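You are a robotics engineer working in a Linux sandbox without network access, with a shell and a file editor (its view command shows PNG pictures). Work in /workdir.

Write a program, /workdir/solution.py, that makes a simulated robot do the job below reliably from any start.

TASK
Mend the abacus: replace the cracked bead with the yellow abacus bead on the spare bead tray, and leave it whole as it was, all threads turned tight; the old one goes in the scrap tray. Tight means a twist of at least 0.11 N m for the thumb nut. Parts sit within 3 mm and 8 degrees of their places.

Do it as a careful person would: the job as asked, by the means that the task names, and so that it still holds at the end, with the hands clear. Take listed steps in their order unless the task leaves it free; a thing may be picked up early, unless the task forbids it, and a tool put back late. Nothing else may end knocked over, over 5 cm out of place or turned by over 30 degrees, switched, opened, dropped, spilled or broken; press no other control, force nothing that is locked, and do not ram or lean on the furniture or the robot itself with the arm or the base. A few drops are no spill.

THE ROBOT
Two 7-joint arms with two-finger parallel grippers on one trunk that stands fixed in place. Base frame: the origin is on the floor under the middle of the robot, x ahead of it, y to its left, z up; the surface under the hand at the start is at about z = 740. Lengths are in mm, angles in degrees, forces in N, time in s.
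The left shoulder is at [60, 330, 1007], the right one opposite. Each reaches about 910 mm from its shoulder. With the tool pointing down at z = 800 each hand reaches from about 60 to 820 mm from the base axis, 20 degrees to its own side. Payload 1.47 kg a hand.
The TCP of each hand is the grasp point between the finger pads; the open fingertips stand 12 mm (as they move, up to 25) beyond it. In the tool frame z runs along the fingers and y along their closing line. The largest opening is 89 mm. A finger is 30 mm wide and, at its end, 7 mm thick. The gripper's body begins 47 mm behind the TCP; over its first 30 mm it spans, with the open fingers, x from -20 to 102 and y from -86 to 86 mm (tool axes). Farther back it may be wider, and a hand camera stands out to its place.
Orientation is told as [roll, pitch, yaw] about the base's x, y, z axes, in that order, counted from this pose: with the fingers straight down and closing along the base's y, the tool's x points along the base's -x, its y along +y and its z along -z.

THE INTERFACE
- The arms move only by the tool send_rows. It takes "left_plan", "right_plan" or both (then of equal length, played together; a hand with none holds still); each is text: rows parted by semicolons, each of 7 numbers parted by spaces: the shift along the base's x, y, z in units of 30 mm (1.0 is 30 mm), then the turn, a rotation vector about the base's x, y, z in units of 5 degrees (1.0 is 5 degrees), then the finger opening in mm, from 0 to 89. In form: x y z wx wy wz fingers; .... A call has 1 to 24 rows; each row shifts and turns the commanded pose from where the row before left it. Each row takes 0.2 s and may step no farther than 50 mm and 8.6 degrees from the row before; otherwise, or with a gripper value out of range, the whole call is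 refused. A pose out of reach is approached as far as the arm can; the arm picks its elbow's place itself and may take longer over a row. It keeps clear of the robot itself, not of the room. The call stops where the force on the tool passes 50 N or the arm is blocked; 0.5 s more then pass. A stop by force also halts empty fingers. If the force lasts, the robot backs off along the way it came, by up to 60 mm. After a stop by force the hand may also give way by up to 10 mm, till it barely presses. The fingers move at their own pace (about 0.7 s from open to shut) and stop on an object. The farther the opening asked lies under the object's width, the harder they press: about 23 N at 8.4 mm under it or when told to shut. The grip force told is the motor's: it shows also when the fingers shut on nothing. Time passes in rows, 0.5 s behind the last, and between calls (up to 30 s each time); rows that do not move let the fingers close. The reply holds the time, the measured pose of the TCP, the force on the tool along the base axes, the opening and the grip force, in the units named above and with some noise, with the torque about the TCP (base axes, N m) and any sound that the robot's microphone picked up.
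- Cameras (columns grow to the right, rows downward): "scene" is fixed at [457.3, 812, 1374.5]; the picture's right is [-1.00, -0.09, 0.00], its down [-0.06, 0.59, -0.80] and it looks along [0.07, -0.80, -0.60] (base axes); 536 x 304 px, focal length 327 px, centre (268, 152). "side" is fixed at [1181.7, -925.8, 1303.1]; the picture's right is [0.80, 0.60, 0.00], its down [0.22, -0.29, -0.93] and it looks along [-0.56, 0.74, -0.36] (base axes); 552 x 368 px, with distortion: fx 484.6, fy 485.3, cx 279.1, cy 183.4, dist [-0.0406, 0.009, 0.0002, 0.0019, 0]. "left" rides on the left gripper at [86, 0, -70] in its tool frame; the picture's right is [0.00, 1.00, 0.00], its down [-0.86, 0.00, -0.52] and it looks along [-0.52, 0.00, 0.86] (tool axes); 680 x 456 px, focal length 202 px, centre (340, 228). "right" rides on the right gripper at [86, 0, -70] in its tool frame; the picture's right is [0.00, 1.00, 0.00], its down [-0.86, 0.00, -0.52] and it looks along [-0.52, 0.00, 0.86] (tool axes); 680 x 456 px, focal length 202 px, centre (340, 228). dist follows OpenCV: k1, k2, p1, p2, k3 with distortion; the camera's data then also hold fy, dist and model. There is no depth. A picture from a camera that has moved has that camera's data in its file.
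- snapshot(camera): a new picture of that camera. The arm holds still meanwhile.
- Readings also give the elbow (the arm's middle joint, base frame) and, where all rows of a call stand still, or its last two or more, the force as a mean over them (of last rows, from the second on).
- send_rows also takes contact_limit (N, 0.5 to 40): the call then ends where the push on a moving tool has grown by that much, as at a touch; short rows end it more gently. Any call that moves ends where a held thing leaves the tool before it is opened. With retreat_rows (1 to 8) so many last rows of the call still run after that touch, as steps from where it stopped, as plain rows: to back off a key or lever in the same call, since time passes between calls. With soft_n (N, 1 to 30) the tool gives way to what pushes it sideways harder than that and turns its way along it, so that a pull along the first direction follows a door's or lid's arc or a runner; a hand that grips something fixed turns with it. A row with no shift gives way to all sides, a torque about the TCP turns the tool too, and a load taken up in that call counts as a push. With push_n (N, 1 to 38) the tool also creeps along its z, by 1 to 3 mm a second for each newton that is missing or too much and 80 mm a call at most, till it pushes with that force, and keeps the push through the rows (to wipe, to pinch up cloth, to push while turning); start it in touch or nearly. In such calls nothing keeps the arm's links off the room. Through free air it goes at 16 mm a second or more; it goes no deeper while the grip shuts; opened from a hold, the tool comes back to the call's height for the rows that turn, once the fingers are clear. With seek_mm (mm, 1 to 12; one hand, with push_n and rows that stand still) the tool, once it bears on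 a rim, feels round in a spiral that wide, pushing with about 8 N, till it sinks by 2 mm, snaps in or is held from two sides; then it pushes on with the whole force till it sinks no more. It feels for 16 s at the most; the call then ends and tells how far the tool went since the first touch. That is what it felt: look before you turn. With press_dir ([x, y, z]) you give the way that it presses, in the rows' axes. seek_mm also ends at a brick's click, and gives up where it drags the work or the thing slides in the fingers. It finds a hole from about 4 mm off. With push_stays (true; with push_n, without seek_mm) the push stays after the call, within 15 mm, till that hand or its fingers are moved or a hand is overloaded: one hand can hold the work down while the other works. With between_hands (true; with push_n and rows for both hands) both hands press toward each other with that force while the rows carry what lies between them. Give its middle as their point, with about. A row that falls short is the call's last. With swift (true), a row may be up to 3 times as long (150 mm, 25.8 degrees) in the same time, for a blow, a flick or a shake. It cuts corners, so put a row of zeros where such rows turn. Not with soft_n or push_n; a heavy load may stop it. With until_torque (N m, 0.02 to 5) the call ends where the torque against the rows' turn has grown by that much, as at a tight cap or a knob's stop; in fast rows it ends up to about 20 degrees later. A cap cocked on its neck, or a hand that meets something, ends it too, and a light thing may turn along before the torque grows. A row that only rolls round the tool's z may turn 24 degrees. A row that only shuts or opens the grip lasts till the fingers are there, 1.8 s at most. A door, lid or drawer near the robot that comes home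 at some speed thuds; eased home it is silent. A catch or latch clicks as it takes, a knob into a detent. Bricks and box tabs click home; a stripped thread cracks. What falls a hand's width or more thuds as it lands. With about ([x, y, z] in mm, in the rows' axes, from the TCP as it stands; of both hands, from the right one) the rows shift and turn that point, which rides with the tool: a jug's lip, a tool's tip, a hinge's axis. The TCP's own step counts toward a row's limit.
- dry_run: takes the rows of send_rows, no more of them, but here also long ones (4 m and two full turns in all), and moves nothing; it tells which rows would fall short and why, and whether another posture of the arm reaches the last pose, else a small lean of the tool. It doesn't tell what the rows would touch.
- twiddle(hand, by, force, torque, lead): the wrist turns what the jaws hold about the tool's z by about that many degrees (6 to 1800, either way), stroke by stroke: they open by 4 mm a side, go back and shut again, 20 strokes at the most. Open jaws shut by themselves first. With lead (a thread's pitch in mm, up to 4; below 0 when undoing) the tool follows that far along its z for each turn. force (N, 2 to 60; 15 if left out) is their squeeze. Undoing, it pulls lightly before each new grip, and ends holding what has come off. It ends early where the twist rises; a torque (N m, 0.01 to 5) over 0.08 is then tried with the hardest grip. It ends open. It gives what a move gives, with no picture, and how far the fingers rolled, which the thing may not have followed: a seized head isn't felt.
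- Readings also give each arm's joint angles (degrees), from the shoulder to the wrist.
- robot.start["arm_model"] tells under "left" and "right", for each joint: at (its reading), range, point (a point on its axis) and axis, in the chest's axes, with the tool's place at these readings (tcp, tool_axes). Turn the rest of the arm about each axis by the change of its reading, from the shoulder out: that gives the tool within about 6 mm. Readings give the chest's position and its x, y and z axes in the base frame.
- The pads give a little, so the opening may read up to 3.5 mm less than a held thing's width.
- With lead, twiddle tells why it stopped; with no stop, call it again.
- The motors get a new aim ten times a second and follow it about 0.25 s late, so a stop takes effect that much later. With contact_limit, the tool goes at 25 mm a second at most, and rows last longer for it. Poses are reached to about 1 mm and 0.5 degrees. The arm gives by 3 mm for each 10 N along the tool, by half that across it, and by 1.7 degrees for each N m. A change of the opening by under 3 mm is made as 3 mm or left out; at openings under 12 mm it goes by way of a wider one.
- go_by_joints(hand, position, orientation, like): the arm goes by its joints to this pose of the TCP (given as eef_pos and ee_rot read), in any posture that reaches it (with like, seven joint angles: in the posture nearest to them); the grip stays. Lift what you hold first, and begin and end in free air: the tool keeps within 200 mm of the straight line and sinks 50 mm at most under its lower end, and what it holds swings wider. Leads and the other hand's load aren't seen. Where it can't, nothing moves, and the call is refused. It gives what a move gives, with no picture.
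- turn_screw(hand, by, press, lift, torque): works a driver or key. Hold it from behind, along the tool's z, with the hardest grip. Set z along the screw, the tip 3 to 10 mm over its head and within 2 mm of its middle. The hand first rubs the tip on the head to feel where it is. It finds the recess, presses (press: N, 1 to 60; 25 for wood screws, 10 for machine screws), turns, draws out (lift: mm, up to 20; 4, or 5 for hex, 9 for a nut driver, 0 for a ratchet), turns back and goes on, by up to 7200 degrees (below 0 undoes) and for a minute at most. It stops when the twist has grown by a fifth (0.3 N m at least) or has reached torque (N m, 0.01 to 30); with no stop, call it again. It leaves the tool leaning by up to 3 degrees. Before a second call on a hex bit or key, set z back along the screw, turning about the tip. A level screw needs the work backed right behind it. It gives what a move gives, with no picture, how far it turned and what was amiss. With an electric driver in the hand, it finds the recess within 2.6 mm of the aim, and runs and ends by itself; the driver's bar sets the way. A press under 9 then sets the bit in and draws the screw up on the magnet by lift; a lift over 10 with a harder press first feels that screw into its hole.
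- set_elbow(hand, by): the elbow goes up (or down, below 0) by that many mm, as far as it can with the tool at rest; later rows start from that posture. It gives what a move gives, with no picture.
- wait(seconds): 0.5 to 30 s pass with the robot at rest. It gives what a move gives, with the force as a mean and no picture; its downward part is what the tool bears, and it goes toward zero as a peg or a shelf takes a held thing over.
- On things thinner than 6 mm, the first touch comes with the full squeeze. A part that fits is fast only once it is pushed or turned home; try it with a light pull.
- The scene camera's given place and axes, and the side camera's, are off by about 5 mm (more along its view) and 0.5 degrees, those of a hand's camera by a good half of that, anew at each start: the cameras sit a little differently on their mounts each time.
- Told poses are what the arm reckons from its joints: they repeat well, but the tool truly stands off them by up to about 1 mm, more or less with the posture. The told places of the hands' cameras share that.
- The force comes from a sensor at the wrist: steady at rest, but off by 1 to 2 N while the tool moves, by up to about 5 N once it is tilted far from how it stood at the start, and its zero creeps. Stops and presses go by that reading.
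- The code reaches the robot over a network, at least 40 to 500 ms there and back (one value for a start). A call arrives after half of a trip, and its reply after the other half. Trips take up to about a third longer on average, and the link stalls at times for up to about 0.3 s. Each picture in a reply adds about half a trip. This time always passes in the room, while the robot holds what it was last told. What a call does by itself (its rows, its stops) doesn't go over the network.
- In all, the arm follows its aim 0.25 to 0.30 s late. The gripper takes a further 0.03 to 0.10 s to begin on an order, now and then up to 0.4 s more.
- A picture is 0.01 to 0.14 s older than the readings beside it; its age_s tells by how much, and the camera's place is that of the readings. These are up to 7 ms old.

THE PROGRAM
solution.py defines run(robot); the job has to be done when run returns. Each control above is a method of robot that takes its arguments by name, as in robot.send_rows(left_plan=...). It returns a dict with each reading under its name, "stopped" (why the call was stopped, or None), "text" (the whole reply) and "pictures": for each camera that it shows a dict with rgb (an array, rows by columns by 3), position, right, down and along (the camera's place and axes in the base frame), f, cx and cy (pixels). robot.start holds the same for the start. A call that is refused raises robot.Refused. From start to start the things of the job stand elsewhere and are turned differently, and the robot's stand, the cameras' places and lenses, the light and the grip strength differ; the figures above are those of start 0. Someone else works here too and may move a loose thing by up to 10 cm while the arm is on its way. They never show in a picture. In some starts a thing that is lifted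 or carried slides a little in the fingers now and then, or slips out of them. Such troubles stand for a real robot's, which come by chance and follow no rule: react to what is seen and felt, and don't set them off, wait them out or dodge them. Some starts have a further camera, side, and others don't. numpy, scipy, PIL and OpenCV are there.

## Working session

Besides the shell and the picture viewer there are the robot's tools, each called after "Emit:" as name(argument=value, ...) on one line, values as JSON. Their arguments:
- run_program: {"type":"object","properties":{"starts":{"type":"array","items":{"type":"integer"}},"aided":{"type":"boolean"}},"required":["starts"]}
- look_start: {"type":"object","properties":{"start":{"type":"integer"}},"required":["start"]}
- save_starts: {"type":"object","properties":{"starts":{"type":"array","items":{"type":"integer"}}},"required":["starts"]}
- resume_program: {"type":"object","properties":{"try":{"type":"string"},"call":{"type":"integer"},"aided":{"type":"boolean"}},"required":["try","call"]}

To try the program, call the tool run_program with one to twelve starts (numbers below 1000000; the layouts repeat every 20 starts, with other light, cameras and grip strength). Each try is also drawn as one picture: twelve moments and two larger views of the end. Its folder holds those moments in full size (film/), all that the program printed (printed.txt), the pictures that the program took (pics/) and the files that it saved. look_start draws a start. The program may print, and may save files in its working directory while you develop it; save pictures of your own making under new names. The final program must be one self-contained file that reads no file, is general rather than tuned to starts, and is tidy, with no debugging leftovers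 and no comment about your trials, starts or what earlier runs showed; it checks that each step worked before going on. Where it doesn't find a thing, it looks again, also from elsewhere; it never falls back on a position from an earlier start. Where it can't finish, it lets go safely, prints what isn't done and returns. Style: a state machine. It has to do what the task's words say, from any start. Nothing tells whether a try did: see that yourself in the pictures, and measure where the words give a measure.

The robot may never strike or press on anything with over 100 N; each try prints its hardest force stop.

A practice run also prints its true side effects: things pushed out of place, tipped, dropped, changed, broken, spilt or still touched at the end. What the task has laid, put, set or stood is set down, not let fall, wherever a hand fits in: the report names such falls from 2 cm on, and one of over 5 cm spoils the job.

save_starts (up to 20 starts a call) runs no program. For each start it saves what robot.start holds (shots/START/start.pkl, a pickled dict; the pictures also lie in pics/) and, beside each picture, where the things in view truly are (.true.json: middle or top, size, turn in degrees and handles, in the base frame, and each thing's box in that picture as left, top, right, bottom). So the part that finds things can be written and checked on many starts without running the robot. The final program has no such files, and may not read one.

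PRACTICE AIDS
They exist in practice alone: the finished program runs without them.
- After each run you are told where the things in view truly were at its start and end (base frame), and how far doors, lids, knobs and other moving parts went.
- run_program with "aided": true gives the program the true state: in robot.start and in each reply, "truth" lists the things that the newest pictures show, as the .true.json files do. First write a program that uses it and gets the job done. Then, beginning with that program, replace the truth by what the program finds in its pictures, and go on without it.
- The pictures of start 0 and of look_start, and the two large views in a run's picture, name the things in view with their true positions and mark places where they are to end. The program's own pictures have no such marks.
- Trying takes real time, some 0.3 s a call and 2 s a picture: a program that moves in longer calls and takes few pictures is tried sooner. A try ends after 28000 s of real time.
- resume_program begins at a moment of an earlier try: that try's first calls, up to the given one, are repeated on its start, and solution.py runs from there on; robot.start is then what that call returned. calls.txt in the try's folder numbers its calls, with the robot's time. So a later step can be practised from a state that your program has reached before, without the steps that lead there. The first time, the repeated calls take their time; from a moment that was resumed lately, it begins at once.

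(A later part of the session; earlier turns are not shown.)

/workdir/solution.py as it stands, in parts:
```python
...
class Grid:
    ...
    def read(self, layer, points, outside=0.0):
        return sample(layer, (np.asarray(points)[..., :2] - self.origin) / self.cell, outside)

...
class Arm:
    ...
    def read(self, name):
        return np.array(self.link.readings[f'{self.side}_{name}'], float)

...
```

```bash
cd /workdir && ls && wc -l src/*.py && cp -r src /tmp/src_v12 && cat mk.sh && cat x0.py && cat src/z_dev.py
```

```text
calls.py
dev.py
e1.py
e2.py
e3.py
e4.py
e5.py
e6.py
e7.py
ed.py
held.py
lib0.py
m1.py
mk.sh
mont.py
ortho.py
pics
restore.py
runs
shots
shots.py
solution.py
src
start0
summ.py
t1.py
t10.py
t11.py
t12.py
t13.py
t14.py
t15.py
t16.py
t17.py
t18.py
t19.py
t2.py
t20.py
t21.py
t22.py
t23.py
t24.py
t25.py
t26.py
t27.py
t28.py
t29.py
t3.py
t30.py
t31.py
t32.py
t33.py
t34.py
t35.py
t36.py
t37.py
t38.py
t39.py
t4.py
t40.py
t41.py
t42.py
t43.py
t44.py
t5.py
t6.py
t7.py
t8.py
t9.py
v
x0.py
x1.py
x2.py
x3.py
x4.py
   194 src/a_geom.py
   278 src/b_view.py
   190 src/c_find.py
   145 src/d_parts.py
   252 src/e_arm.py
   190 src/f_bench.py
    76 src/g_plan.py
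   693 src/h_job.py
    65 src/z_dev.py
  2083 total
cat src/[a-y]_*.py src/z_dev.py $1 > solution.py



# ---- development hooks
import pickle as _pk, time as _tm, traceback as _tb, builtins as _bi
LOG = []; TAG = ['']; NOTES = []; MOUNTS = {}; JOB = []; T0 = _tm.time()
_call = Link.call
def _logged(self, control, **arguments):
    t = _tm.time()
    if len(LOG) > 1300 or t - T0 > 6000: raise RuntimeError('dev budget')
    reply = _call(self, control, **arguments)
    pics = {c: {k: v for k, v in p.items() if k != 'rgb'} for c, p in reply.get('pictures', {}).items()}
    bench = None
    if control == 'snapshot' and JOB:
        b = JOB[0].bench; P = lambda p: None if p is None else (p.p.copy(), p.R.copy())
        bench = dict(abacus=P(b.abacus), tray=b.scrap_tray, parts=[(p.place.name, P(p.pose), P(p.in_hand), p.seat.copy(), P(p.spot)) for p in b.parts])
    LOG.append(dict(control=control, args=arguments, reply={k: v for k, v in reply.items() if k != 'pictures' and not k.startswith(('left_', 'right_', 'chest'))}, pics=pics, tag=TAG[0], wall=_tm.time() - t, bench=bench,
                    read={k: v for k, v in self.readings.items() if k.startswith(('left_', 'right_', 'clock'))}, mounts=dict(MOUNTS)))
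    if len(LOG) % 100 == 0: _save()
    return reply
Link.call = _logged
_look = Arm.look
def _looked(self):
    MOUNTS[self.side] = self.mount
    return _look(self)
Arm.look = _looked
def _save():
    _pk.dump(LOG, open('log.pkl', 'wb')); open('notes.txt', 'w').write('\n'.join(NOTES) + '\n')
def note(*a): NOTES.append('[%d %.0fs] ' % (len(LOG), LOG[-1]['read']['clock'] if LOG else 0) + ' '.join(map(str, a)))
def print(*a): note('PRINT', *a); _bi.print('[%d]' % len(LOG), TAG[0], *[str(x)[:160] for x in a])
np.set_printoptions(precision=1, suppress=True, linewidth=200)
def _wrap_state(name):
    f = getattr(Job, name)
    def g(self):
        TAG[0] = name + ':' + (self.part.name if self.part else ''); note('==', TAG[0], self.arm and self.arm.side, 'wall %.0f' % (_tm.time() - T0))
        return f(self)
    setattr(Job, name, g)
for _s in State:
    if _s.name not in ('DONE', 'PLAN'): _wrap_state(_s.name.lower())
_fit = fit; LAST = [0]
def fit(*a, **k):
    r = _fit(*a, **k); LAST[0] = r[1]; return r
def _wrap(cls, name, show):
    f = getattr(cls, name)
    def g(self, *a, **k):
        r = f(self, *a, **k); t = show(self, a, r)
        if t is not None and t is not False and t is not np.False_: note('  ', name, t)
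        return r
    setattr(cls, name, g)
_wrap(Bench, 'measure_abacus', lambda b, a, r: '%s %s %.1f s%.2f' % (r, b.abacus.p, b.abacus.yaw, LAST[0]) if b.abacus else r)
_wrap(Bench, 'measure_held', lambda b, a, r: b.held and '%s %s bite %.0f s%.2f' % (b.held.in_hand.p, Rotation.from_matrix(b.held.in_hand.R.T @ tool_axes(90, b.held.tilt).T).as_rotvec(degrees=True), b.held.bite, LAST[0]))
_wrap(Bench, 'refine', lambda b, a, r: r[1] > 0.4 + 0.45 * a[0].on_side * (a[3] == 6) and '%s %s %.1f s%.2f' % (a[0].name, r[0].p, r[0].yaw, r[1]))
_wrap(Bench, 'sight_scrap_tray', lambda b, a, r: b.scrap_tray if r else r)
_wrap(Bench, 'height_over_seat', lambda b, a, r: (a[0].name, r))
_wrap(Job, 'calibrate_camera', lambda j, a, r: (j.arm.side, j.arm.mount.round(2).tolist(), j.bench.abacus.p))
_wrap(Job, 'lower_onto', lambda j, a, r: 'off %s F%s' % (j.arm.pose.p[2] - a[1], j.arm.read('contact_force')))
_wrap(Arm, 'feel', lambda m, a, r: '%s to %s at %s F%s' % (r, np.asarray(a[0]), m.pose.p, m.read('contact_force')))
_wrap(Arm, 'ease_down', lambda m, a, r: 'EASE at %s rot %s F%s' % (m.pose.p, m.read('ee_rot'), m.read('contact_force')))
_wrap(Arm, 'square_up', lambda m, a, r: 'SQUARE %s' % m.read('joint angles'))
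_wrap(Job, 'nut_lifts', lambda j, a, r: 'LIFTS %s undone %.0f' % (r, j.undone))
_wrap(Arm, 'roll', lambda m, a, r: '%.0f %s at %s hd %.0f F%s Tz %.2f' % (a[0], r, m.pose.p, m.heading, m.read('contact_force'), m.read('wrist_torque')[2]))
def run(robot):
    JOB.append(Job(robot))
    try: JOB[0].run()
    except Exception: _bi.print(_tb.format_exc()[-900:])
    _bi.print('calls', len(LOG), 'clock', LOG[-1]['read']['clock'], 'wall %.0f' % (_tm.time() - T0)); _save()
```

```bash
cd /workdir && cat src/h_job.py
```

```text
# ---------------------------------------------------------------- the job

class State(Enum):
    (PLAN, FIND_ABACUS, SURVEY, SHIFT_ABACUS, UNSCREW, TAKE_OFF, PARK, PERCH, SCRAP, LOCATE, UNHOOK, PICK_UP,
     STAND_UP, PUT_ON, SCREW_DOWN, PUT_BACK, CHECK, RECOVER, GIVE_UP, DONE) = range(20)


STROKE = 2 * WRIST_RANGE
MOST_STROKES = 14
THREAD_ANGLE = 360 * THREAD_LENGTH
TIGHT_TWIST = 0.18
LEAST_BITE = 6.5
TOPPLED_TILTS, TIPPING_TILT = (-12.0, 0.0, 25.0), 60.0
ATTEMPTS = 7


class Job:
    """The state machine.  Each state is the method of its name and returns the next; a Setback leads to RECOVER."""

    def __init__(self, robot):
        self.link = Link(robot)
        self.arms = [Arm(self.link, side) for side in SHOULDERS]
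        self.bench = Bench()
        self.start_views = [View(picture) for picture in robot.start['pictures'].values()]
        self.arm = self.part = None
        self.abacus_lost = True
        self.undone = 0.0          # how far the nut is turned back from its seat
        self.tight = True
        self.fetched = np.zeros(3)
        self.visits = Counter()
        self.attempt = 0           # how often the present state has been entered for the present part

    def run(self):
        state = State.PLAN
        while state is not State.DONE:
            self.visits[state, self.part] += 1
            self.attempt = self.visits[state, self.part]
            if state is not State.PLAN and self.attempt > ATTEMPTS * (3 if state is State.RECOVER else 1):
                state = State.GIVE_UP
            try:
                state = getattr(self, state.name.lower())()
            except Setback as setback:
                self.note(state, setback)
                state = State.RECOVER

    def note(self, state, setback):
        print(f'{state.name.lower()}: {setback}')
        if isinstance(setback, Slipped) and self.bench.held:
            self.lose(self.bench.held)

    # ------------------------------------------------------------ states

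    def plan(self):
        """Choose the next step from where the parts are."""
        bench = self.bench
        self.part = bench.held
        if self.abacus_lost:
            return State.FIND_ABACUS
        if self.part and self.part.lean:
            return State.STAND_UP
        if self.part and bench.cracked.place is not Place.ABACUS and self.delivers(self.arm, self.part):
            return State.SCRAP if self.part is bench.cracked else State.PUT_ON
        if self.part:
            fresh = self.part in bench.reds and self.visits[State.PERCH, self.part] < 2
            return State.PERCH if fresh else State.PARK
        if bench.scrap_tray is None or bench.spare.pose is None:
            return State.SURVEY
        if bench.at(Place.UNKNOWN):
            self.part = bench.at(Place.UNKNOWN)[0]
            return State.LOCATE
        if bench.hems_in(np.zeros((1, 3))):
            return State.SHIFT_ABACUS
        if bench.cracked.place is Place.ABACUS:
            self.part = bench.at(Place.ABACUS)[0]
            if self.part is not bench.nut:
                return State.TAKE_OFF
            return State.UNSCREW if any(map(self.serves_all, self.arms)) else State.SHIFT_ABACUS
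        for self.part in [bench.cracked, bench.spare] + bench.upper_parts[::-1]:
            if self.part.place is Place.TABLE:
                return State.PICK_UP
        if not self.tight:
            return State.SCREW_DOWN
        return State.PUT_BACK if self.fetched.any() else State.CHECK

    def find_abacus(self):
        """Go and look closely wherever the abacus may be; a held bar would hide it from straight above."""
        self.take_over(self.arm or self.arms[0])
        arm = self.arm
        for rough in self.abacus_guesses():
            if self.start_views:
                arm.square_up(rough.p)
                self.start_views = None
            facing = arm.facing(rough.p)
            aside = 110 * arm.outward * towards(facing + 90) * isinstance(self.bench.held, Bar)
            if self.bench.measure_abacus(arm.look_from(at_height(rough.p + aside, 1040), facing, 15), rough):
                self.abacus_lost = False
                return State.PLAN
        raise Setback('the abacus is not to be seen')

    def survey(self):
        """Chart the table, and find the scrap tray and the spare bead."""
        for arm in self.arms:
            if self.use(arm):
                self.look_around()
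            if self.bench.scrap_tray is not None and self.bench.spare.pose is not None:
                return State.PLAN
        raise Setback(f'the {"scrap tray" if self.bench.scrap_tray is None else "spare bead"} is not to be seen')

    def shift_abacus(self):
        """Bring an abacus that stands too far off within reach, or move it away from a bar that lies hard by it."""
        bench = self.bench
        ends = np.array([part.tcp(bench.seat(part, CLEAR_OF_RODS), 0) for part in bench.upper_parts])

        def cost_of(shifts):
            stretch = np.max([spare_reach(arm.side, ends + shifts[:, None]).min(axis=1) for arm in self.arms], axis=0)
            usable = (stretch > REACH_MARGIN + 8) & ~bench.hems_in(shifts, margin=14)
            return np.where(usable, np.linalg.norm(shifts, axis=1), np.inf)

        shift = free_shift(bench, cost_of)
        if shift is None:
            raise Setback('there is no room for the abacus within reach')
        self.carry_abacus(shift)
        return State.PLAN

    def put_back(self):
        shift = free_shift(self.bench, lambda shifts: np.linalg.norm(shifts + self.fetched, axis=1))
        if shift is not None and np.linalg.norm(shift) > 5:
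            self.carry_abacus(-self.fetched if np.linalg.norm(shift + self.fetched) < 8 else shift)
        self.fetched = np.zeros(3)
        return State.PLAN

    def unscrew(self):
        nut = self.bench.nut
        self.use(self.choose(self.serves_all))
        arm = self.arm
        self.keep_spots()
        self.grip_on_abacus(nut, arm.facing(self.bench.abacus.p) - WRIST_RANGE)
        self.tight, resting, strokes = False, arm.pose.p, 0
        while not (self.undone > THREAD_ANGLE / 2 and self.nut_lifts()):
            if strokes == MOST_STROKES:
                raise Setback('the nut does not come off')
            if strokes:
                self.regrip_nut(-STROKE)
            guard = {'until_torque': 0.08} if self.undone == THREAD_ANGLE else {}
            if arm.roll(STROKE, push_n=3, **guard):
                raise Setback('the hand was stopped while undoing the nut')
            self.wind_nut(STROKE)
            arm.relax()
            resting, strokes = arm.pose.p, strokes + 1
        self.lift_off(nut, Pose.upright(self.bench.seat(nut), arm.heading - 90), resting)
        return State.PLAN

    def take_off(self):
        bench, part = self.bench, self.part
        fitting = self.serves_all if part in bench.upper_parts else lambda arm: self.delivers(arm, part)
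        self.use(self.choose(lambda arm: self.serves(arm, part), fitting))
        self.grip_on_abacus(part, seat_heading(bench, self.arm, part))
        part.turn = min(part.turns, key=lambda angle: abs(wrap(self.arm.heading - bench.abacus.yaw - angle)))
        self.lift_off(part, Pose.upright(bench.seat(part), self.arm.heading - 90), self.arm.pose.p)
        self.check_bite(part, bench.seat(part), Place.ABACUS)
        return State.PLAN

    def park(self):
        """Set the held part down on free table: to keep it, or to pass it to the other arm."""
        bench, part, arm = self.bench, self.part, self.arm
        passing = bench.cracked.place is not Place.ABACUS and not self.delivers(arm, part)
        arms = [arm] + [other for other in self.arms if passing and other is not arm and self.attempt <= ATTEMPTS]
        for _ in range(4):
            if part.spot is None or not arm.reaches(part.tcp(part.spot.p, part.spot.yaw + 90) + 60 * UP,
                                                    part.spot.yaw + 90, part.tilt):
                part.spot = self.find_spot(arms, part, bench.room(part))
            heading = arm.unwound(part.spot.yaw + 90, part.spot.p)
            self.watch(arm.look_over(part.spot.p, heading, part.tilt))
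            foot, part.spot = part.spot.p, None
            if spot_clearance(part, bench.room(part), foot[None], heading)[0] > self.least_clearance - 4:
                self.set_down(part, foot, heading)
                return State.PLAN
        raise Setback(f'no free place for the {part.name} holds good')

    def perch(self):
        """Set the held red bead on the parked rail, if that can be done."""
        bench, part, arm, rail = self.bench, self.part, self.arm, self.bench.rail
        foot = lambda: rail.pose([0, rail.stations[bench.reds.index(part)], BAR_HEIGHT])
        heading = table_heading(arm, part, Pose(foot(), rail.pose.R), bench.room(part))
        if heading is not None:
            view = self.watch(arm.look_over(foot(), heading, 0))
            if bench.measure_lying(rail, [view], 6):
                self.set_down(part, foot(), heading)
        return State.PLAN

    def scrap(self):
        bench, part = self.bench, self.part
        self.find_scrap_tray()
        heading = self.scrap_heading(self.arm)
        if heading is None:
            return State.PLAN
        self.set_down(part, bench.scrap_tray + TRAY_FLOOR * UP, heading)
        self.check_scrap()
        return State.PLAN

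    def locate(self):
        """Look for a part that is not where it was: on its seat, round the last place known, then everywhere."""
        bench, part = self.bench, self.part
        vacant, part.lean = part is not bench.cracked or bench.spare.place is not Place.ABACUS, 0
        if vacant and apart(part.pose.p, bench.seat(part)) < 120:
            if isinstance(part, Bar) and bench.on_tips(part, self.arm.look()):
                return State.UNHOOK
            if self.seated(part):
                part.place = Place.ABACUS
                return State.PLAN
        self.arm.fingers(89)
        for view in self.views_of(part.pose.p):
            if bench.sight(part, view, view.camera.p, 1.2 * (view.camera.p[2] - TABLE), fallen=True):
                part.spot = None
                return State.PLAN
        raise Setback(f'the {part.name} is not to be seen')

    def unhook(self):
        """Take a bar that hangs on the tips of the rods as it is; on the table it will settle flat."""
        bench, part = self.bench, self.part
        self.use(self.choose(lambda arm: self.serves(arm, part)))
        arm, heading = self.arm, seat_heading(bench, self.arm, part)
        arm.fingers(part.opening + 6)
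        pose = bench.on_tips(part, arm.look_from(at_height(bench.abacus.p, TRAVEL), heading, 0))
        if pose is None:
            raise Setback(f'the {part.name} no longer hangs on the rods')
        middle = pose(BAR_HEIGHT / 2 * UP)
        arm.move(middle + 45 * UP, heading + wrap(pose.yaw - bench.abacus.yaw))
        if not arm.slide(middle + 15 * UP):
            raise Setback(f'the fingers met something above the {part.name}')
        arm.grasp(part.width + 1.5)
        self.hold(part, pose.nudged([0, 0, 0, 0, 0, heading - 90 - bench.abacus.yaw]), arm.pose.p)
        if not arm.slide(arm.aim.p + 25 * UP):
            raise Setback(f'the {part.name} sticks on its rods')
        return State.PARK

    def pick_up(self):
        """Take a part from the table, with the fingers as far down as they go."""
        bench, part = self.bench, self.part

        def heading_of(arm, least=-np.inf):
            room = bench.room(part, tray=part.pose.p if part is bench.spare else None)
            return table_heading(arm, part, part.pose, room, least)

        for part.toppled_tilt in TOPPLED_TILTS:
            if any(heading_of(arm) is not None for arm in self.arms):
                break
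        else:
            part.place = Place.UNKNOWN
            raise Setback(f'the {part.name} lies out of reach')
        self.use(self.choose(lambda arm: heading_of(arm) is not None,
                             lambda arm: self.attempt < 3 or heading_of(arm, 5) is not None,
                             lambda arm: self.delivers(arm, part)))
        arm = self.arm
        arm.fingers(part.opening)
        aside = (0, 45, -45)[(self.attempt - 1) % 3] * towards(heading_of(arm) + 90)
        overview = arm.look_over(part.pose.p + aside, heading_of(arm), part.tilt)
        if not bench.sight(part, overview, part.pose.p, 125):
            part.place = Place.UNKNOWN
            raise Setback(f'the {part.name} is no longer there')
        bench.chart(overview)
        heading, yaw = heading_of(arm), part.pose.yaw
        if heading is None:
            raise Setback(f'the {part.name} lies out of reach')
        grip = lambda up: (part.tcp(part.pose.p, heading) + up * UP, heading + wrap(part.pose.yaw - yaw), part.tilt)
        arm.travel(*grip(60))
        close_view, lean = arm.look(), part.lean
        if self.visits[State.LOCATE, part] and bench.sight(part, close_view, part.pose.p, 45, fallen=True):
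            if max(abs(part.lean - lean), abs(wrap(part.pose.yaw - yaw))) > 30:
                raise Setback(f'the {part.name} lies otherwise than it seemed')
        self.look_at_lying(part, [overview, close_view], 8)
        arm.move(*grip(42))
        if arm.slide(grip(9)[0]):
            arm.feel(grip(-6)[0], step=2.0)
        if arm.pose.p[2] > part.level + part.shoulder + fingertip(part.width) - LEAST_BITE + abs(part.tilt) / 10:
            raise Setback(f'the fingers met something above the {part.name}')
        arm.move(arm.aim.p + (fingertip(part.width) - fingertip(part.opening) + 0.8) * UP)
        self.look_at_lying(part, [arm.look()], 3, part.close_share if self.attempt < 4 else 0.5)
        arm.grasp(part.width)
        self.hold(part, Pose.upright(part.pose.p, arm.heading - 90), arm.pose.p)
        arm.move(arm.aim.p + 35 * UP, step=12)
        self.check_bite(part, part.pose.p, Place.TABLE)
        return State.PLAN

    def stand_up(self):
        """Let go of a toppled part on the table with the hand leaning, which tips it towards upright."""
        part, arm, tipped = self.part, self.arm, copy(self.part)
        tipped.toppled_tilt = TIPPING_TILT
        spot = self.find_spot([arm], tipped, self.bench.room(part))
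        arm.travel(at_height(spot.p, TRAVEL), arm.unwound(spot.yaw + 90, spot.p), TIPPING_TILT)
        if not arm.slide(spot.p + 45 * UP) or not arm.feel(spot.p + 12 * UP, step=3.0):
            raise Setback(f'the {part.name} did not touch down')
        self.let_go(part, Place.TABLE)
        self.lose(part)
        arm.square_up(spot.p)
        self.visits[State.PICK_UP, part] = 0
        return State.PLAN

    def put_on(self):
        """Thread the held part onto its rods and let go of it on its seat.  After two misses it is taken up afresh."""
        bench, part, arm = self.bench, self.part, self.arm
        if self.attempt % 3 == 0:
            return State.PARK
        is_nut = part is bench.nut
< truncated lines 307-363 >
....tilt)):
            if self.bench.held and apart(arm.aim.p, self.bench.seat(self.bench.held)) < 25:
                self.let_go(self.bench.held, Place.ABACUS)
            raise Setback('the hand does not come free')
        arm.rise()
        if arm.awkward:
            arm.square_up(arm.aim.p)
        return State.PLAN

    def give_up(self):
        bench = self.bench
        for step in (self.recover, self.set_load_down, self.recover):
            try:
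                step()
            except Setback as setback:
                self.note(State.GIVE_UP, setback)
        wanted = {part: Place.SCRAP_TRAY if part is bench.cracked else Place.ABACUS for part in bench.parts}
        left = [f'the {part.name} is not in its place' for part in bench.parts if part.place is not wanted[part]]
        print('Not done:', '; '.join(left + ['the nut is not tight'] * (not self.tight)) or 'the last check')
        return State.DONE

    # ------------------------------------------------------------ which arm

    def serves(self, arm, part):
        return seat_heading(self.bench, arm, part) is not None

    def serves_all(self, arm):
        return all(self.serves(arm, part) for part in self.bench.upper_parts)

    def scrap_heading(self, arm):
        bench = self.bench
        room = bench.room(bench.cracked, bench.scrap_tray)
        return table_heading(arm, bench.cracked, Pose(bench.scrap_tray), room, least=3)

    def delivers(self, arm, part):
        return self.scrap_heading(arm) is not None if part is self.bench.cracked else self.serves(arm, part)

    def choose(self, *needs):
        """The arm that meets the needs, the first of which is a must; the one at work if both do."""
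        arm = min(self.arms, key=lambda arm: [not need(arm) for need in needs] + [arm is not self.arm])
        if not needs[0](arm):
            raise Setback('neither arm reaches there')
        return arm

    def take_over(self, arm):
        """Make that arm the one at work, with the other out of its way."""
        if arm is not self.arm:
            next(other for other in self.arms if other is not arm).rest()
            self.arm = arm
            if self.bench.abacus is not None:
                arm.square_up(self.bench.abacus.p)

    def use(self, arm):
        """Put that arm to work; the first time, its camera is calibrated and it looks round.  Tells if it was ready."""
        self.take_over(arm)
        ready = arm.calibrated
        if not ready:
            self.calibrate_camera()
            self.look_around()
        return ready

    # ------------------------------------------------------------ looking

    def calibrate_camera(self):
        arm, bench = self.arm, self.bench
        place, facing = bench.abacus.p, arm.facing(bench.abacus.p)
        views = [arm.look_from(at_height(place, 1040), facing, 15)]
        self.abacus_lost = not bench.measure_abacus(views[0], bench.abacus)
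        if self.abacus_lost:
            raise Setback('the abacus has moved')
        views += [arm.look_from(at_height(place, z), facing + swing, tilt)
                  for swing, z, tilt in ((-125, 1000, 0), (-45, 985, 35), (45, 985, 0), (125, 1000, 0))]
        found = calibrate(views, bench.abacus_shape(), bench.abacus)
        if found is None:
            raise Setback('the views of the abacus do not agree')
        (arm.mount, bench.abacus), arm.calibrated = found, True
        for view in views:
            self.take_in(view)

    def look_around(self):
        self.arm.fingers(50)
        for view in self.arm.look_around():
            self.take_in(view)

    def take_in(self, view):
        bench = self.bench
        if bench.spare.pose is None:
            bench.sight(bench.spare, view, view.camera.p, 1.1 * (view.camera.p[2] - TABLE))
        bench.sight_scrap_tray(view)
        bench.chart(view)

    def abacus_guesses(self):
        """Where it last stood, then what searches of wide views suggest."""
        scene = lambda: View(self.link.call('snapshot', camera='scene')['pictures']['scene'])
        if self.bench.abacus is not None:
            yield self.bench.abacus
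        if self.start_views:
            yield from search_abacus(self.start_views)[:2]
        yield from search_abacus([scene(), self.arm.look()])[:2]
        for view in self.arm.look_around():
            yield from search_abacus([scene(), view])[:2]

    def views_of(self, point):
        """Views of a place from several sides, then of the whole table."""
        for swing in (0, -80, 80):
            yield self.arm.look_over(point, self.arm.facing(point) + swing, 20)
        for arm in [self.arm] if self.bench.held else sorted(self.arms, key=lambda arm: arm is not self.arm):
            self.use(arm)
            yield from arm.look_around()

    def watch(self, view):
        self.bench.measure_held(view)
        self.bench.chart(view)
        return view

    def look_at_abacus(self, view):
        self.bench.measure_held(view)
        self.abacus_lost = not self.bench.measure_abacus(view)
        if self.abacus_lost:
            raise Setback('the abacus has moved')
        return view

    def look_at_lying(self, part, views, reach, least=0.5):
        if not self.bench.measure_lying(part, views, reach, least):
            raise Setback(f'the {part.name} has moved')

    def seated(self, part, highest=None):
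        """Whether the part is seen on its seat, from here or from another side."""
        arm, bench = self.arm, self.bench
        foot, heading, tilt = bench.seat(part), arm.heading, arm.tilt
        for swing, lean in ((heading - arm.facing(foot), tilt), (0, 30), (-50, 30), (50, 30)):
            heading = arm.facing(foot) + swing
            view = arm.look_from(at_height(foot, TRAVEL) - 2 * lean * towards(heading), heading, lean)
            height = bench.height_over_seat(part, self.look_at_abacus(view))
            if height is not None and -part.leeway <= height <= (highest or part.leeway):
                return True
        return False

    def find_scrap_tray(self):
        bench = self.bench
        for view in self.views_of(bench.scrap_tray):
            bench.measure_held(view)
            if bench.sight_scrap_tray(view):
                bench.chart(view)
                return view
        raise Setback('the scrap tray is not to be seen')

    def check_scrap(self):
        bench, part = self.bench, self.bench.cracked
        view = self.find_scrap_tray()
        if not bench.sight(part, view, bench.scrap_tray, 125):
            part.place = Place.UNKNOWN
            raise Setback('the cracked bead is not to be seen in the scrap tray')
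        if part.place is not Place.SCRAP_TRAY:
            raise Setback('the cracked bead lies beside the scrap tray')

    # ------------------------------------------------------------ handling

    @property
    def least_clearance(self):
        """How much free table a part needs round it; each attempt asks for less, and giving up for none."""
        return np.interp(self.attempt, (1, 2, ATTEMPTS, ATTEMPTS + 1), (8, 8, -6, -99))

    def find_spot(self, arms, part, room):
        """A place to set the part down; if the chart shows none, the table is looked over for the next attempt."""
        spot = free_spot(self.bench, arms, part, room, self.least_clearance)
        if spot is None:
            for view in self.arm.look_around():
                self.watch(view)
            raise Setback(f'there is no room to set the {part.name} down')
        return spot

    def keep_spots(self):
        """Share the free table out among the parts before any comes off, the long ones first."""
        bench = self.bench
        for part in (bench.rail, bench.beam, bench.nut):
            if part.spot is None and part.place is Place.ABACUS:
                part.spot = self.find_spot([self.arm], part, bench.room(part))

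    def grip_on_abacus(self, part, heading):
        arm, bench = self.arm, self.bench
        arm.fingers(part.seat_opening)
        yaw = bench.abacus.yaw

        def grip(height):
            return part.tcp(bench.seat(part, height), heading), heading + wrap(bench.abacus.yaw - yaw), part.tilt

        above = max(CLEAR_OF_RODS, part.seat[2] + 25)
        self.look_at_abacus(arm.look_from(grip(above + 20)[0] - 2 * part.tilt * towards(heading), heading, part.tilt))
        near = min(above, part.seat[2] + 45)
        arm.move(arm.within_reach(*grip(above)), *grip(above)[1:])
        if near < above and arm.feel(grip(near)[0]):
            raise Setback(f'the hand met something above the {part.name}')
        self.look_at_abacus(arm.look())
        arm.move(arm.within_reach(*grip(near - 2)), *grip(near)[1:])
        if not arm.slide(grip(None)[0]) and arm.pose.p[2] > grip(None)[0][2] + 2:
            raise Setback(f'the fingers met something above the {part.name}')
        self.look_at_abacus(arm.look())
        arm.grasp(part.width)

    def hold(self, part, pose, tcp):
        """Note the part as held; it stood at pose when the TCP was at that point."""
        part.in_hand, part.place = Pose(tcp, self.arm.pose.R).inverse() * pose, Place.HAND
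        part.in_hand.p[1] = 0.0

    def lose(self, part, point=None):
        pose = self.arm.pose * part.in_hand
        part.pose = Pose.upright(at_height(pose.p if point is None else point, TABLE), pose.yaw)
        part.place = Place.UNKNOWN

    def lift_off(self, part, pose, tcp):
        self.hold(part, pose, tcp)
        if not self.arm.slide(at_height(self.arm.aim.p, tcp[2] + CLEAR_OF_RODS - part.seat[2])):
            raise Setback(f'the {part.name} sticks on its rods')

    def check_bite(self, part, foot, place):
        """Look at the part just lifted from there; if it has slid far down the fingers, put it back."""
        self.bench.measure_held(self.arm.look())
        if part.bite < LEAST_BITE and self.attempt < 4:
            self.lower_onto(part, tool_for(part, foot, self.arm.heading)[0][2])
            self.let_go(part, place)
            raise Setback(f'the {part.name} slid in the fingers')

    def let_go(self, part, place):
        arm = self.arm
        pose = arm.pose * part.in_hand
        part.pose, part.place = Pose.upright(pose.p, pose.yaw), place
        arm.fingers(part.seat_opening if place is Place.ABACUS else part.opening)
        arm.aim = Pose(arm.pose.p, arm.aim.R)
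        if not arm.slide(arm.aim.p + 22 * UP):
            raise Setback(f'the fingers do not come free of the {part.name}')
        arm.rise(TABLE + CLEAR_OF_RODS + 30)

    def set_down(self, part, foot, heading):
        arm = self.arm
        point, heading, tilt = tool_for(part, foot, heading)
        arm.travel(point + 45 * UP, heading, tilt)
        if not arm.slide(at_height(point, max(point[2], TABLE + fingertip(part.width)) + 9)):
            raise Setback(f'something is in the way of the {part.name}')
        if not arm.feel(point - 14 * UP, step=2.5):
            raise Setback(f'the {part.name} did not touch down')
        self.let_go(part, Place.TABLE)
        part.pose.p[2] = foot[2]

    def set_load_down(self):
        self.part = self.bench.held
        if self.part:
            self.park()

    def lower_onto(self, part, level):
        """Lower the held part till it rests with the TCP at about that level, slowly past the tips of the rods."""
        arm = self.arm
        above = lambda: arm.pose.p[2] - level
        for goal, step, catches in ((max(RAIL_SEAT - part.seat[2], 4), 2.0, 4), (4, 4.5, 3), (-8, 1.5, 2)):
            while above() > goal + 1.5 and arm.feel(at_height(arm.aim.p, level + goal), step=step):
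                if above() < (2 if catches else 6):
                    return
                if not catches:
                    raise Setback(f'the {part.name} stopped {above():.0f} mm short')
                arm.ease_down()
                catches -= 1
        raise Setback(f'the {part.name} did not come to rest')

    def wind_nut(self, angle):
        self.undone = np.clip(self.undone + angle, 0.0, THREAD_ANGLE)
        self.bench.nut.seat[2] = NUT_SEAT + self.undone / 360

    def nut_lifts(self):
        """Whether the gripped nut follows a light pull; one that should be free is coaxed past a rub."""
        arm, resting = self.arm, self.arm.pose.p
        if not arm.feel(resting + 8 * UP, 2.5, 1.5):
            return True
        return (arm.pose.p[2] > resting[2] + 1.4 or self.undone == THREAD_ANGLE) and arm.slide(resting + 8 * UP)

    def start_nut(self):
        """Give the nut its first turn, and make sure that the thread has caught it."""
        self.arm.roll(-STROKE, push_n=3)
        self.arm.relax()
        self.wind_nut(-STROKE)
        if self.nut_lifts():
            self.wind_nut(STROKE)
            raise Setback('the thread has not caught the nut')

    def regrip_nut(self, angle):
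        """Open, turn the empty hand, and grip the nut again at its present height."""
        arm, nut = self.arm, self.bench.nut
        arm.fingers(nut.width + 11)
        if arm.roll(angle, rise=self.bench.seat(nut)[2] + nut.grip_height + 1 - arm.pose.p[2]):
            raise Setback('the open fingers met something at the nut')
        zero = arm.read('wrist_torque')[2]
        arm.grasp(nut.width)
        return zero

    def tighten(self):
        """Turn the seated nut on in small steps; tells whether the twist reached and held its mark."""
        arm = self.arm
        zero = self.regrip_nut(30 * round((arm.facing(arm.aim.p) + 30 - arm.heading) / 30) or 30)
        twist = lambda: arm.read('wrist_torque')[2] - zero
        for count in range(16):
            arm.roll(-2.0, push_n=5)
            if count == 3 and twist() < 0.05:
                break
            if twist() > TIGHT_TWIST:
                self.link.call('wait', seconds=0.5)
                if twist() > TIGHT_TWIST - 0.03:
                    return True
        return False

    def carry_abacus(self, shift):
        """Lift the whole abacus a little and set it down shifted."""
        bench, handle = self.bench, self.bench.handle
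        places = [bench.seat(handle, CLEAR_OF_RODS + 30) + offset for offset in (0, shift)]
        self.use(self.choose(lambda arm: all(arm.reaches(place, arm.facing(place), handle.tilt) for place in places)))
        arm = self.arm
        self.grip_on_abacus(handle, arm.facing(bench.abacus.p))
        start, before = arm.aim.p, bench.abacus
        try:
            arm.move(start + 10 * UP, step=3)
            if arm.feel(start + shift + 10 * UP, limit=4):
                raise Setback('the abacus met something')
            arm.feel(start + shift - 6 * UP, limit=5.5, step=1.5)
        finally:
            bench.abacus = before.shifted(at_height(arm.pose.p - start, 0))
            self.fetched = self.fetched + bench.abacus.p - before.p
        arm.fingers(handle.seat_opening)
        arm.slide(arm.aim.p + 25 * UP)
        self.look_at_abacus(arm.look())


def run(robot):
    Job(robot).run()
```

```bash
cd /workdir && sed -n 305,366p src/h_job.py && sh mk.sh x0.py && python3 -c "import ast;ast.parse(open('solution.py').read())" && tail -5 solution.py
```

```text
            return State.PARK
        is_nut = part is bench.nut
        heading = arm.facing(bench.abacus.p) + WRIST_RANGE if is_nut else seat_heading(bench, arm, part)
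        yaw = bench.abacus.yaw
        over_seat = lambda height: tool_for(part, bench.seat(part, height), heading + wrap(bench.abacus.yaw - yaw))
        point, heading_now, tilt = over_seat(CLEAR_OF_RODS + 18)
        nearer_side = heading_now + np.copysign(90, wrap(heading_now - arm.facing(point)))
        aside = -60 * towards(heading_now) if part.tilt else 45 * towards(nearer_side)
        self.look_at_abacus(arm.look_from(point + aside, heading_now, tilt))
        arm.move(*over_seat(CLEAR_OF_RODS + 18))
        arm.move(*over_seat(CLEAR_OF_RODS - 2))
        (bench.measure_held if isinstance(part, Bar) else self.look_at_abacus)(arm.look())
        arm.move(*over_seat(CLEAR_OF_RODS - 3))
        self.lower_onto(part, over_seat(part.seat[2])[0][2])
        if is_nut:
            self.start_nut()
        self.let_go(part, Place.ABACUS)
        self.lose(part, bench.seat(part))
        if not self.seated(part):
            raise Setback(f'the {part.name} is not on its seat')
        part.place = Place.ABACUS
        return State.PLAN

    def screw_down(self):
        nut = self.bench.nut
        self.use(self.choose(lambda arm: self.serves(arm, nut)))
        arm = self.arm
        self.grip_on_abacus(nut, arm.facing(self.bench.abacus.p) + WRIST_RANGE)
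        for _ in range(MOST_STROKES):
            heading = arm.heading
            stopped = arm.roll(-STROKE, step=23.9 if self.undone > 2.5 * STROKE else 12.5, push_n=3, until_torque=0.08)
            self.wind_nut(arm.heading - heading)
            if stopped and self.tighten():
                self.wind_nut(-self.undone)
                self.let_go(nut, Place.ABACUS)
                self.tight = self.seated(nut, highest=1.6)
                if not self.tight:
                    raise Setback('the nut binds above the rail')
                return State.PLAN
            arm.relax()
            self.regrip_nut(arm.facing(arm.aim.p) + WRIST_RANGE - arm.heading)
        raise Setback('the nut does not get tight')

    def check(self):
        """Look the finished work over, then clear the hands away."""
        self.part = self.bench.cracked
        self.check_scrap()
        self.arm.rest()
        print('The abacus is mended: the spare bead is on, the nut is tight and the cracked bead is in the scrap tray.')
        return State.DONE

    def recover(self):
        """Get the hand out of whatever it was doing."""
        arm = self.arm
        if not self.bench.held and arm.grip == 0:
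            arm.fingers(self.part.seat_opening if self.part else 45)
        arm.aim = arm.pose
        top = TABLE + CLEAR_OF_RODS + 32
        if arm.aim.p[2] < top - 3 and not arm.slide(arm.within_reach(at_height(arm.aim.p, top), arm.heading, arm.tilt)):
            if self.bench.held and apart(arm.aim.p, self.bench.seat(self.bench.held)) < 25:
                self.let_go(self.bench.held, Place.ABACUS)
            raise Setback('the hand does not come free')
    JOB.append(Job(robot))
    try: JOB[0].run()
    except Exception: _bi.print(_tb.format_exc()[-900:])
    _bi.print('calls', len(LOG), 'clock', LOG[-1]['read']['clock'], 'wall %.0f' % (_tm.time() - T0)); _save()
```

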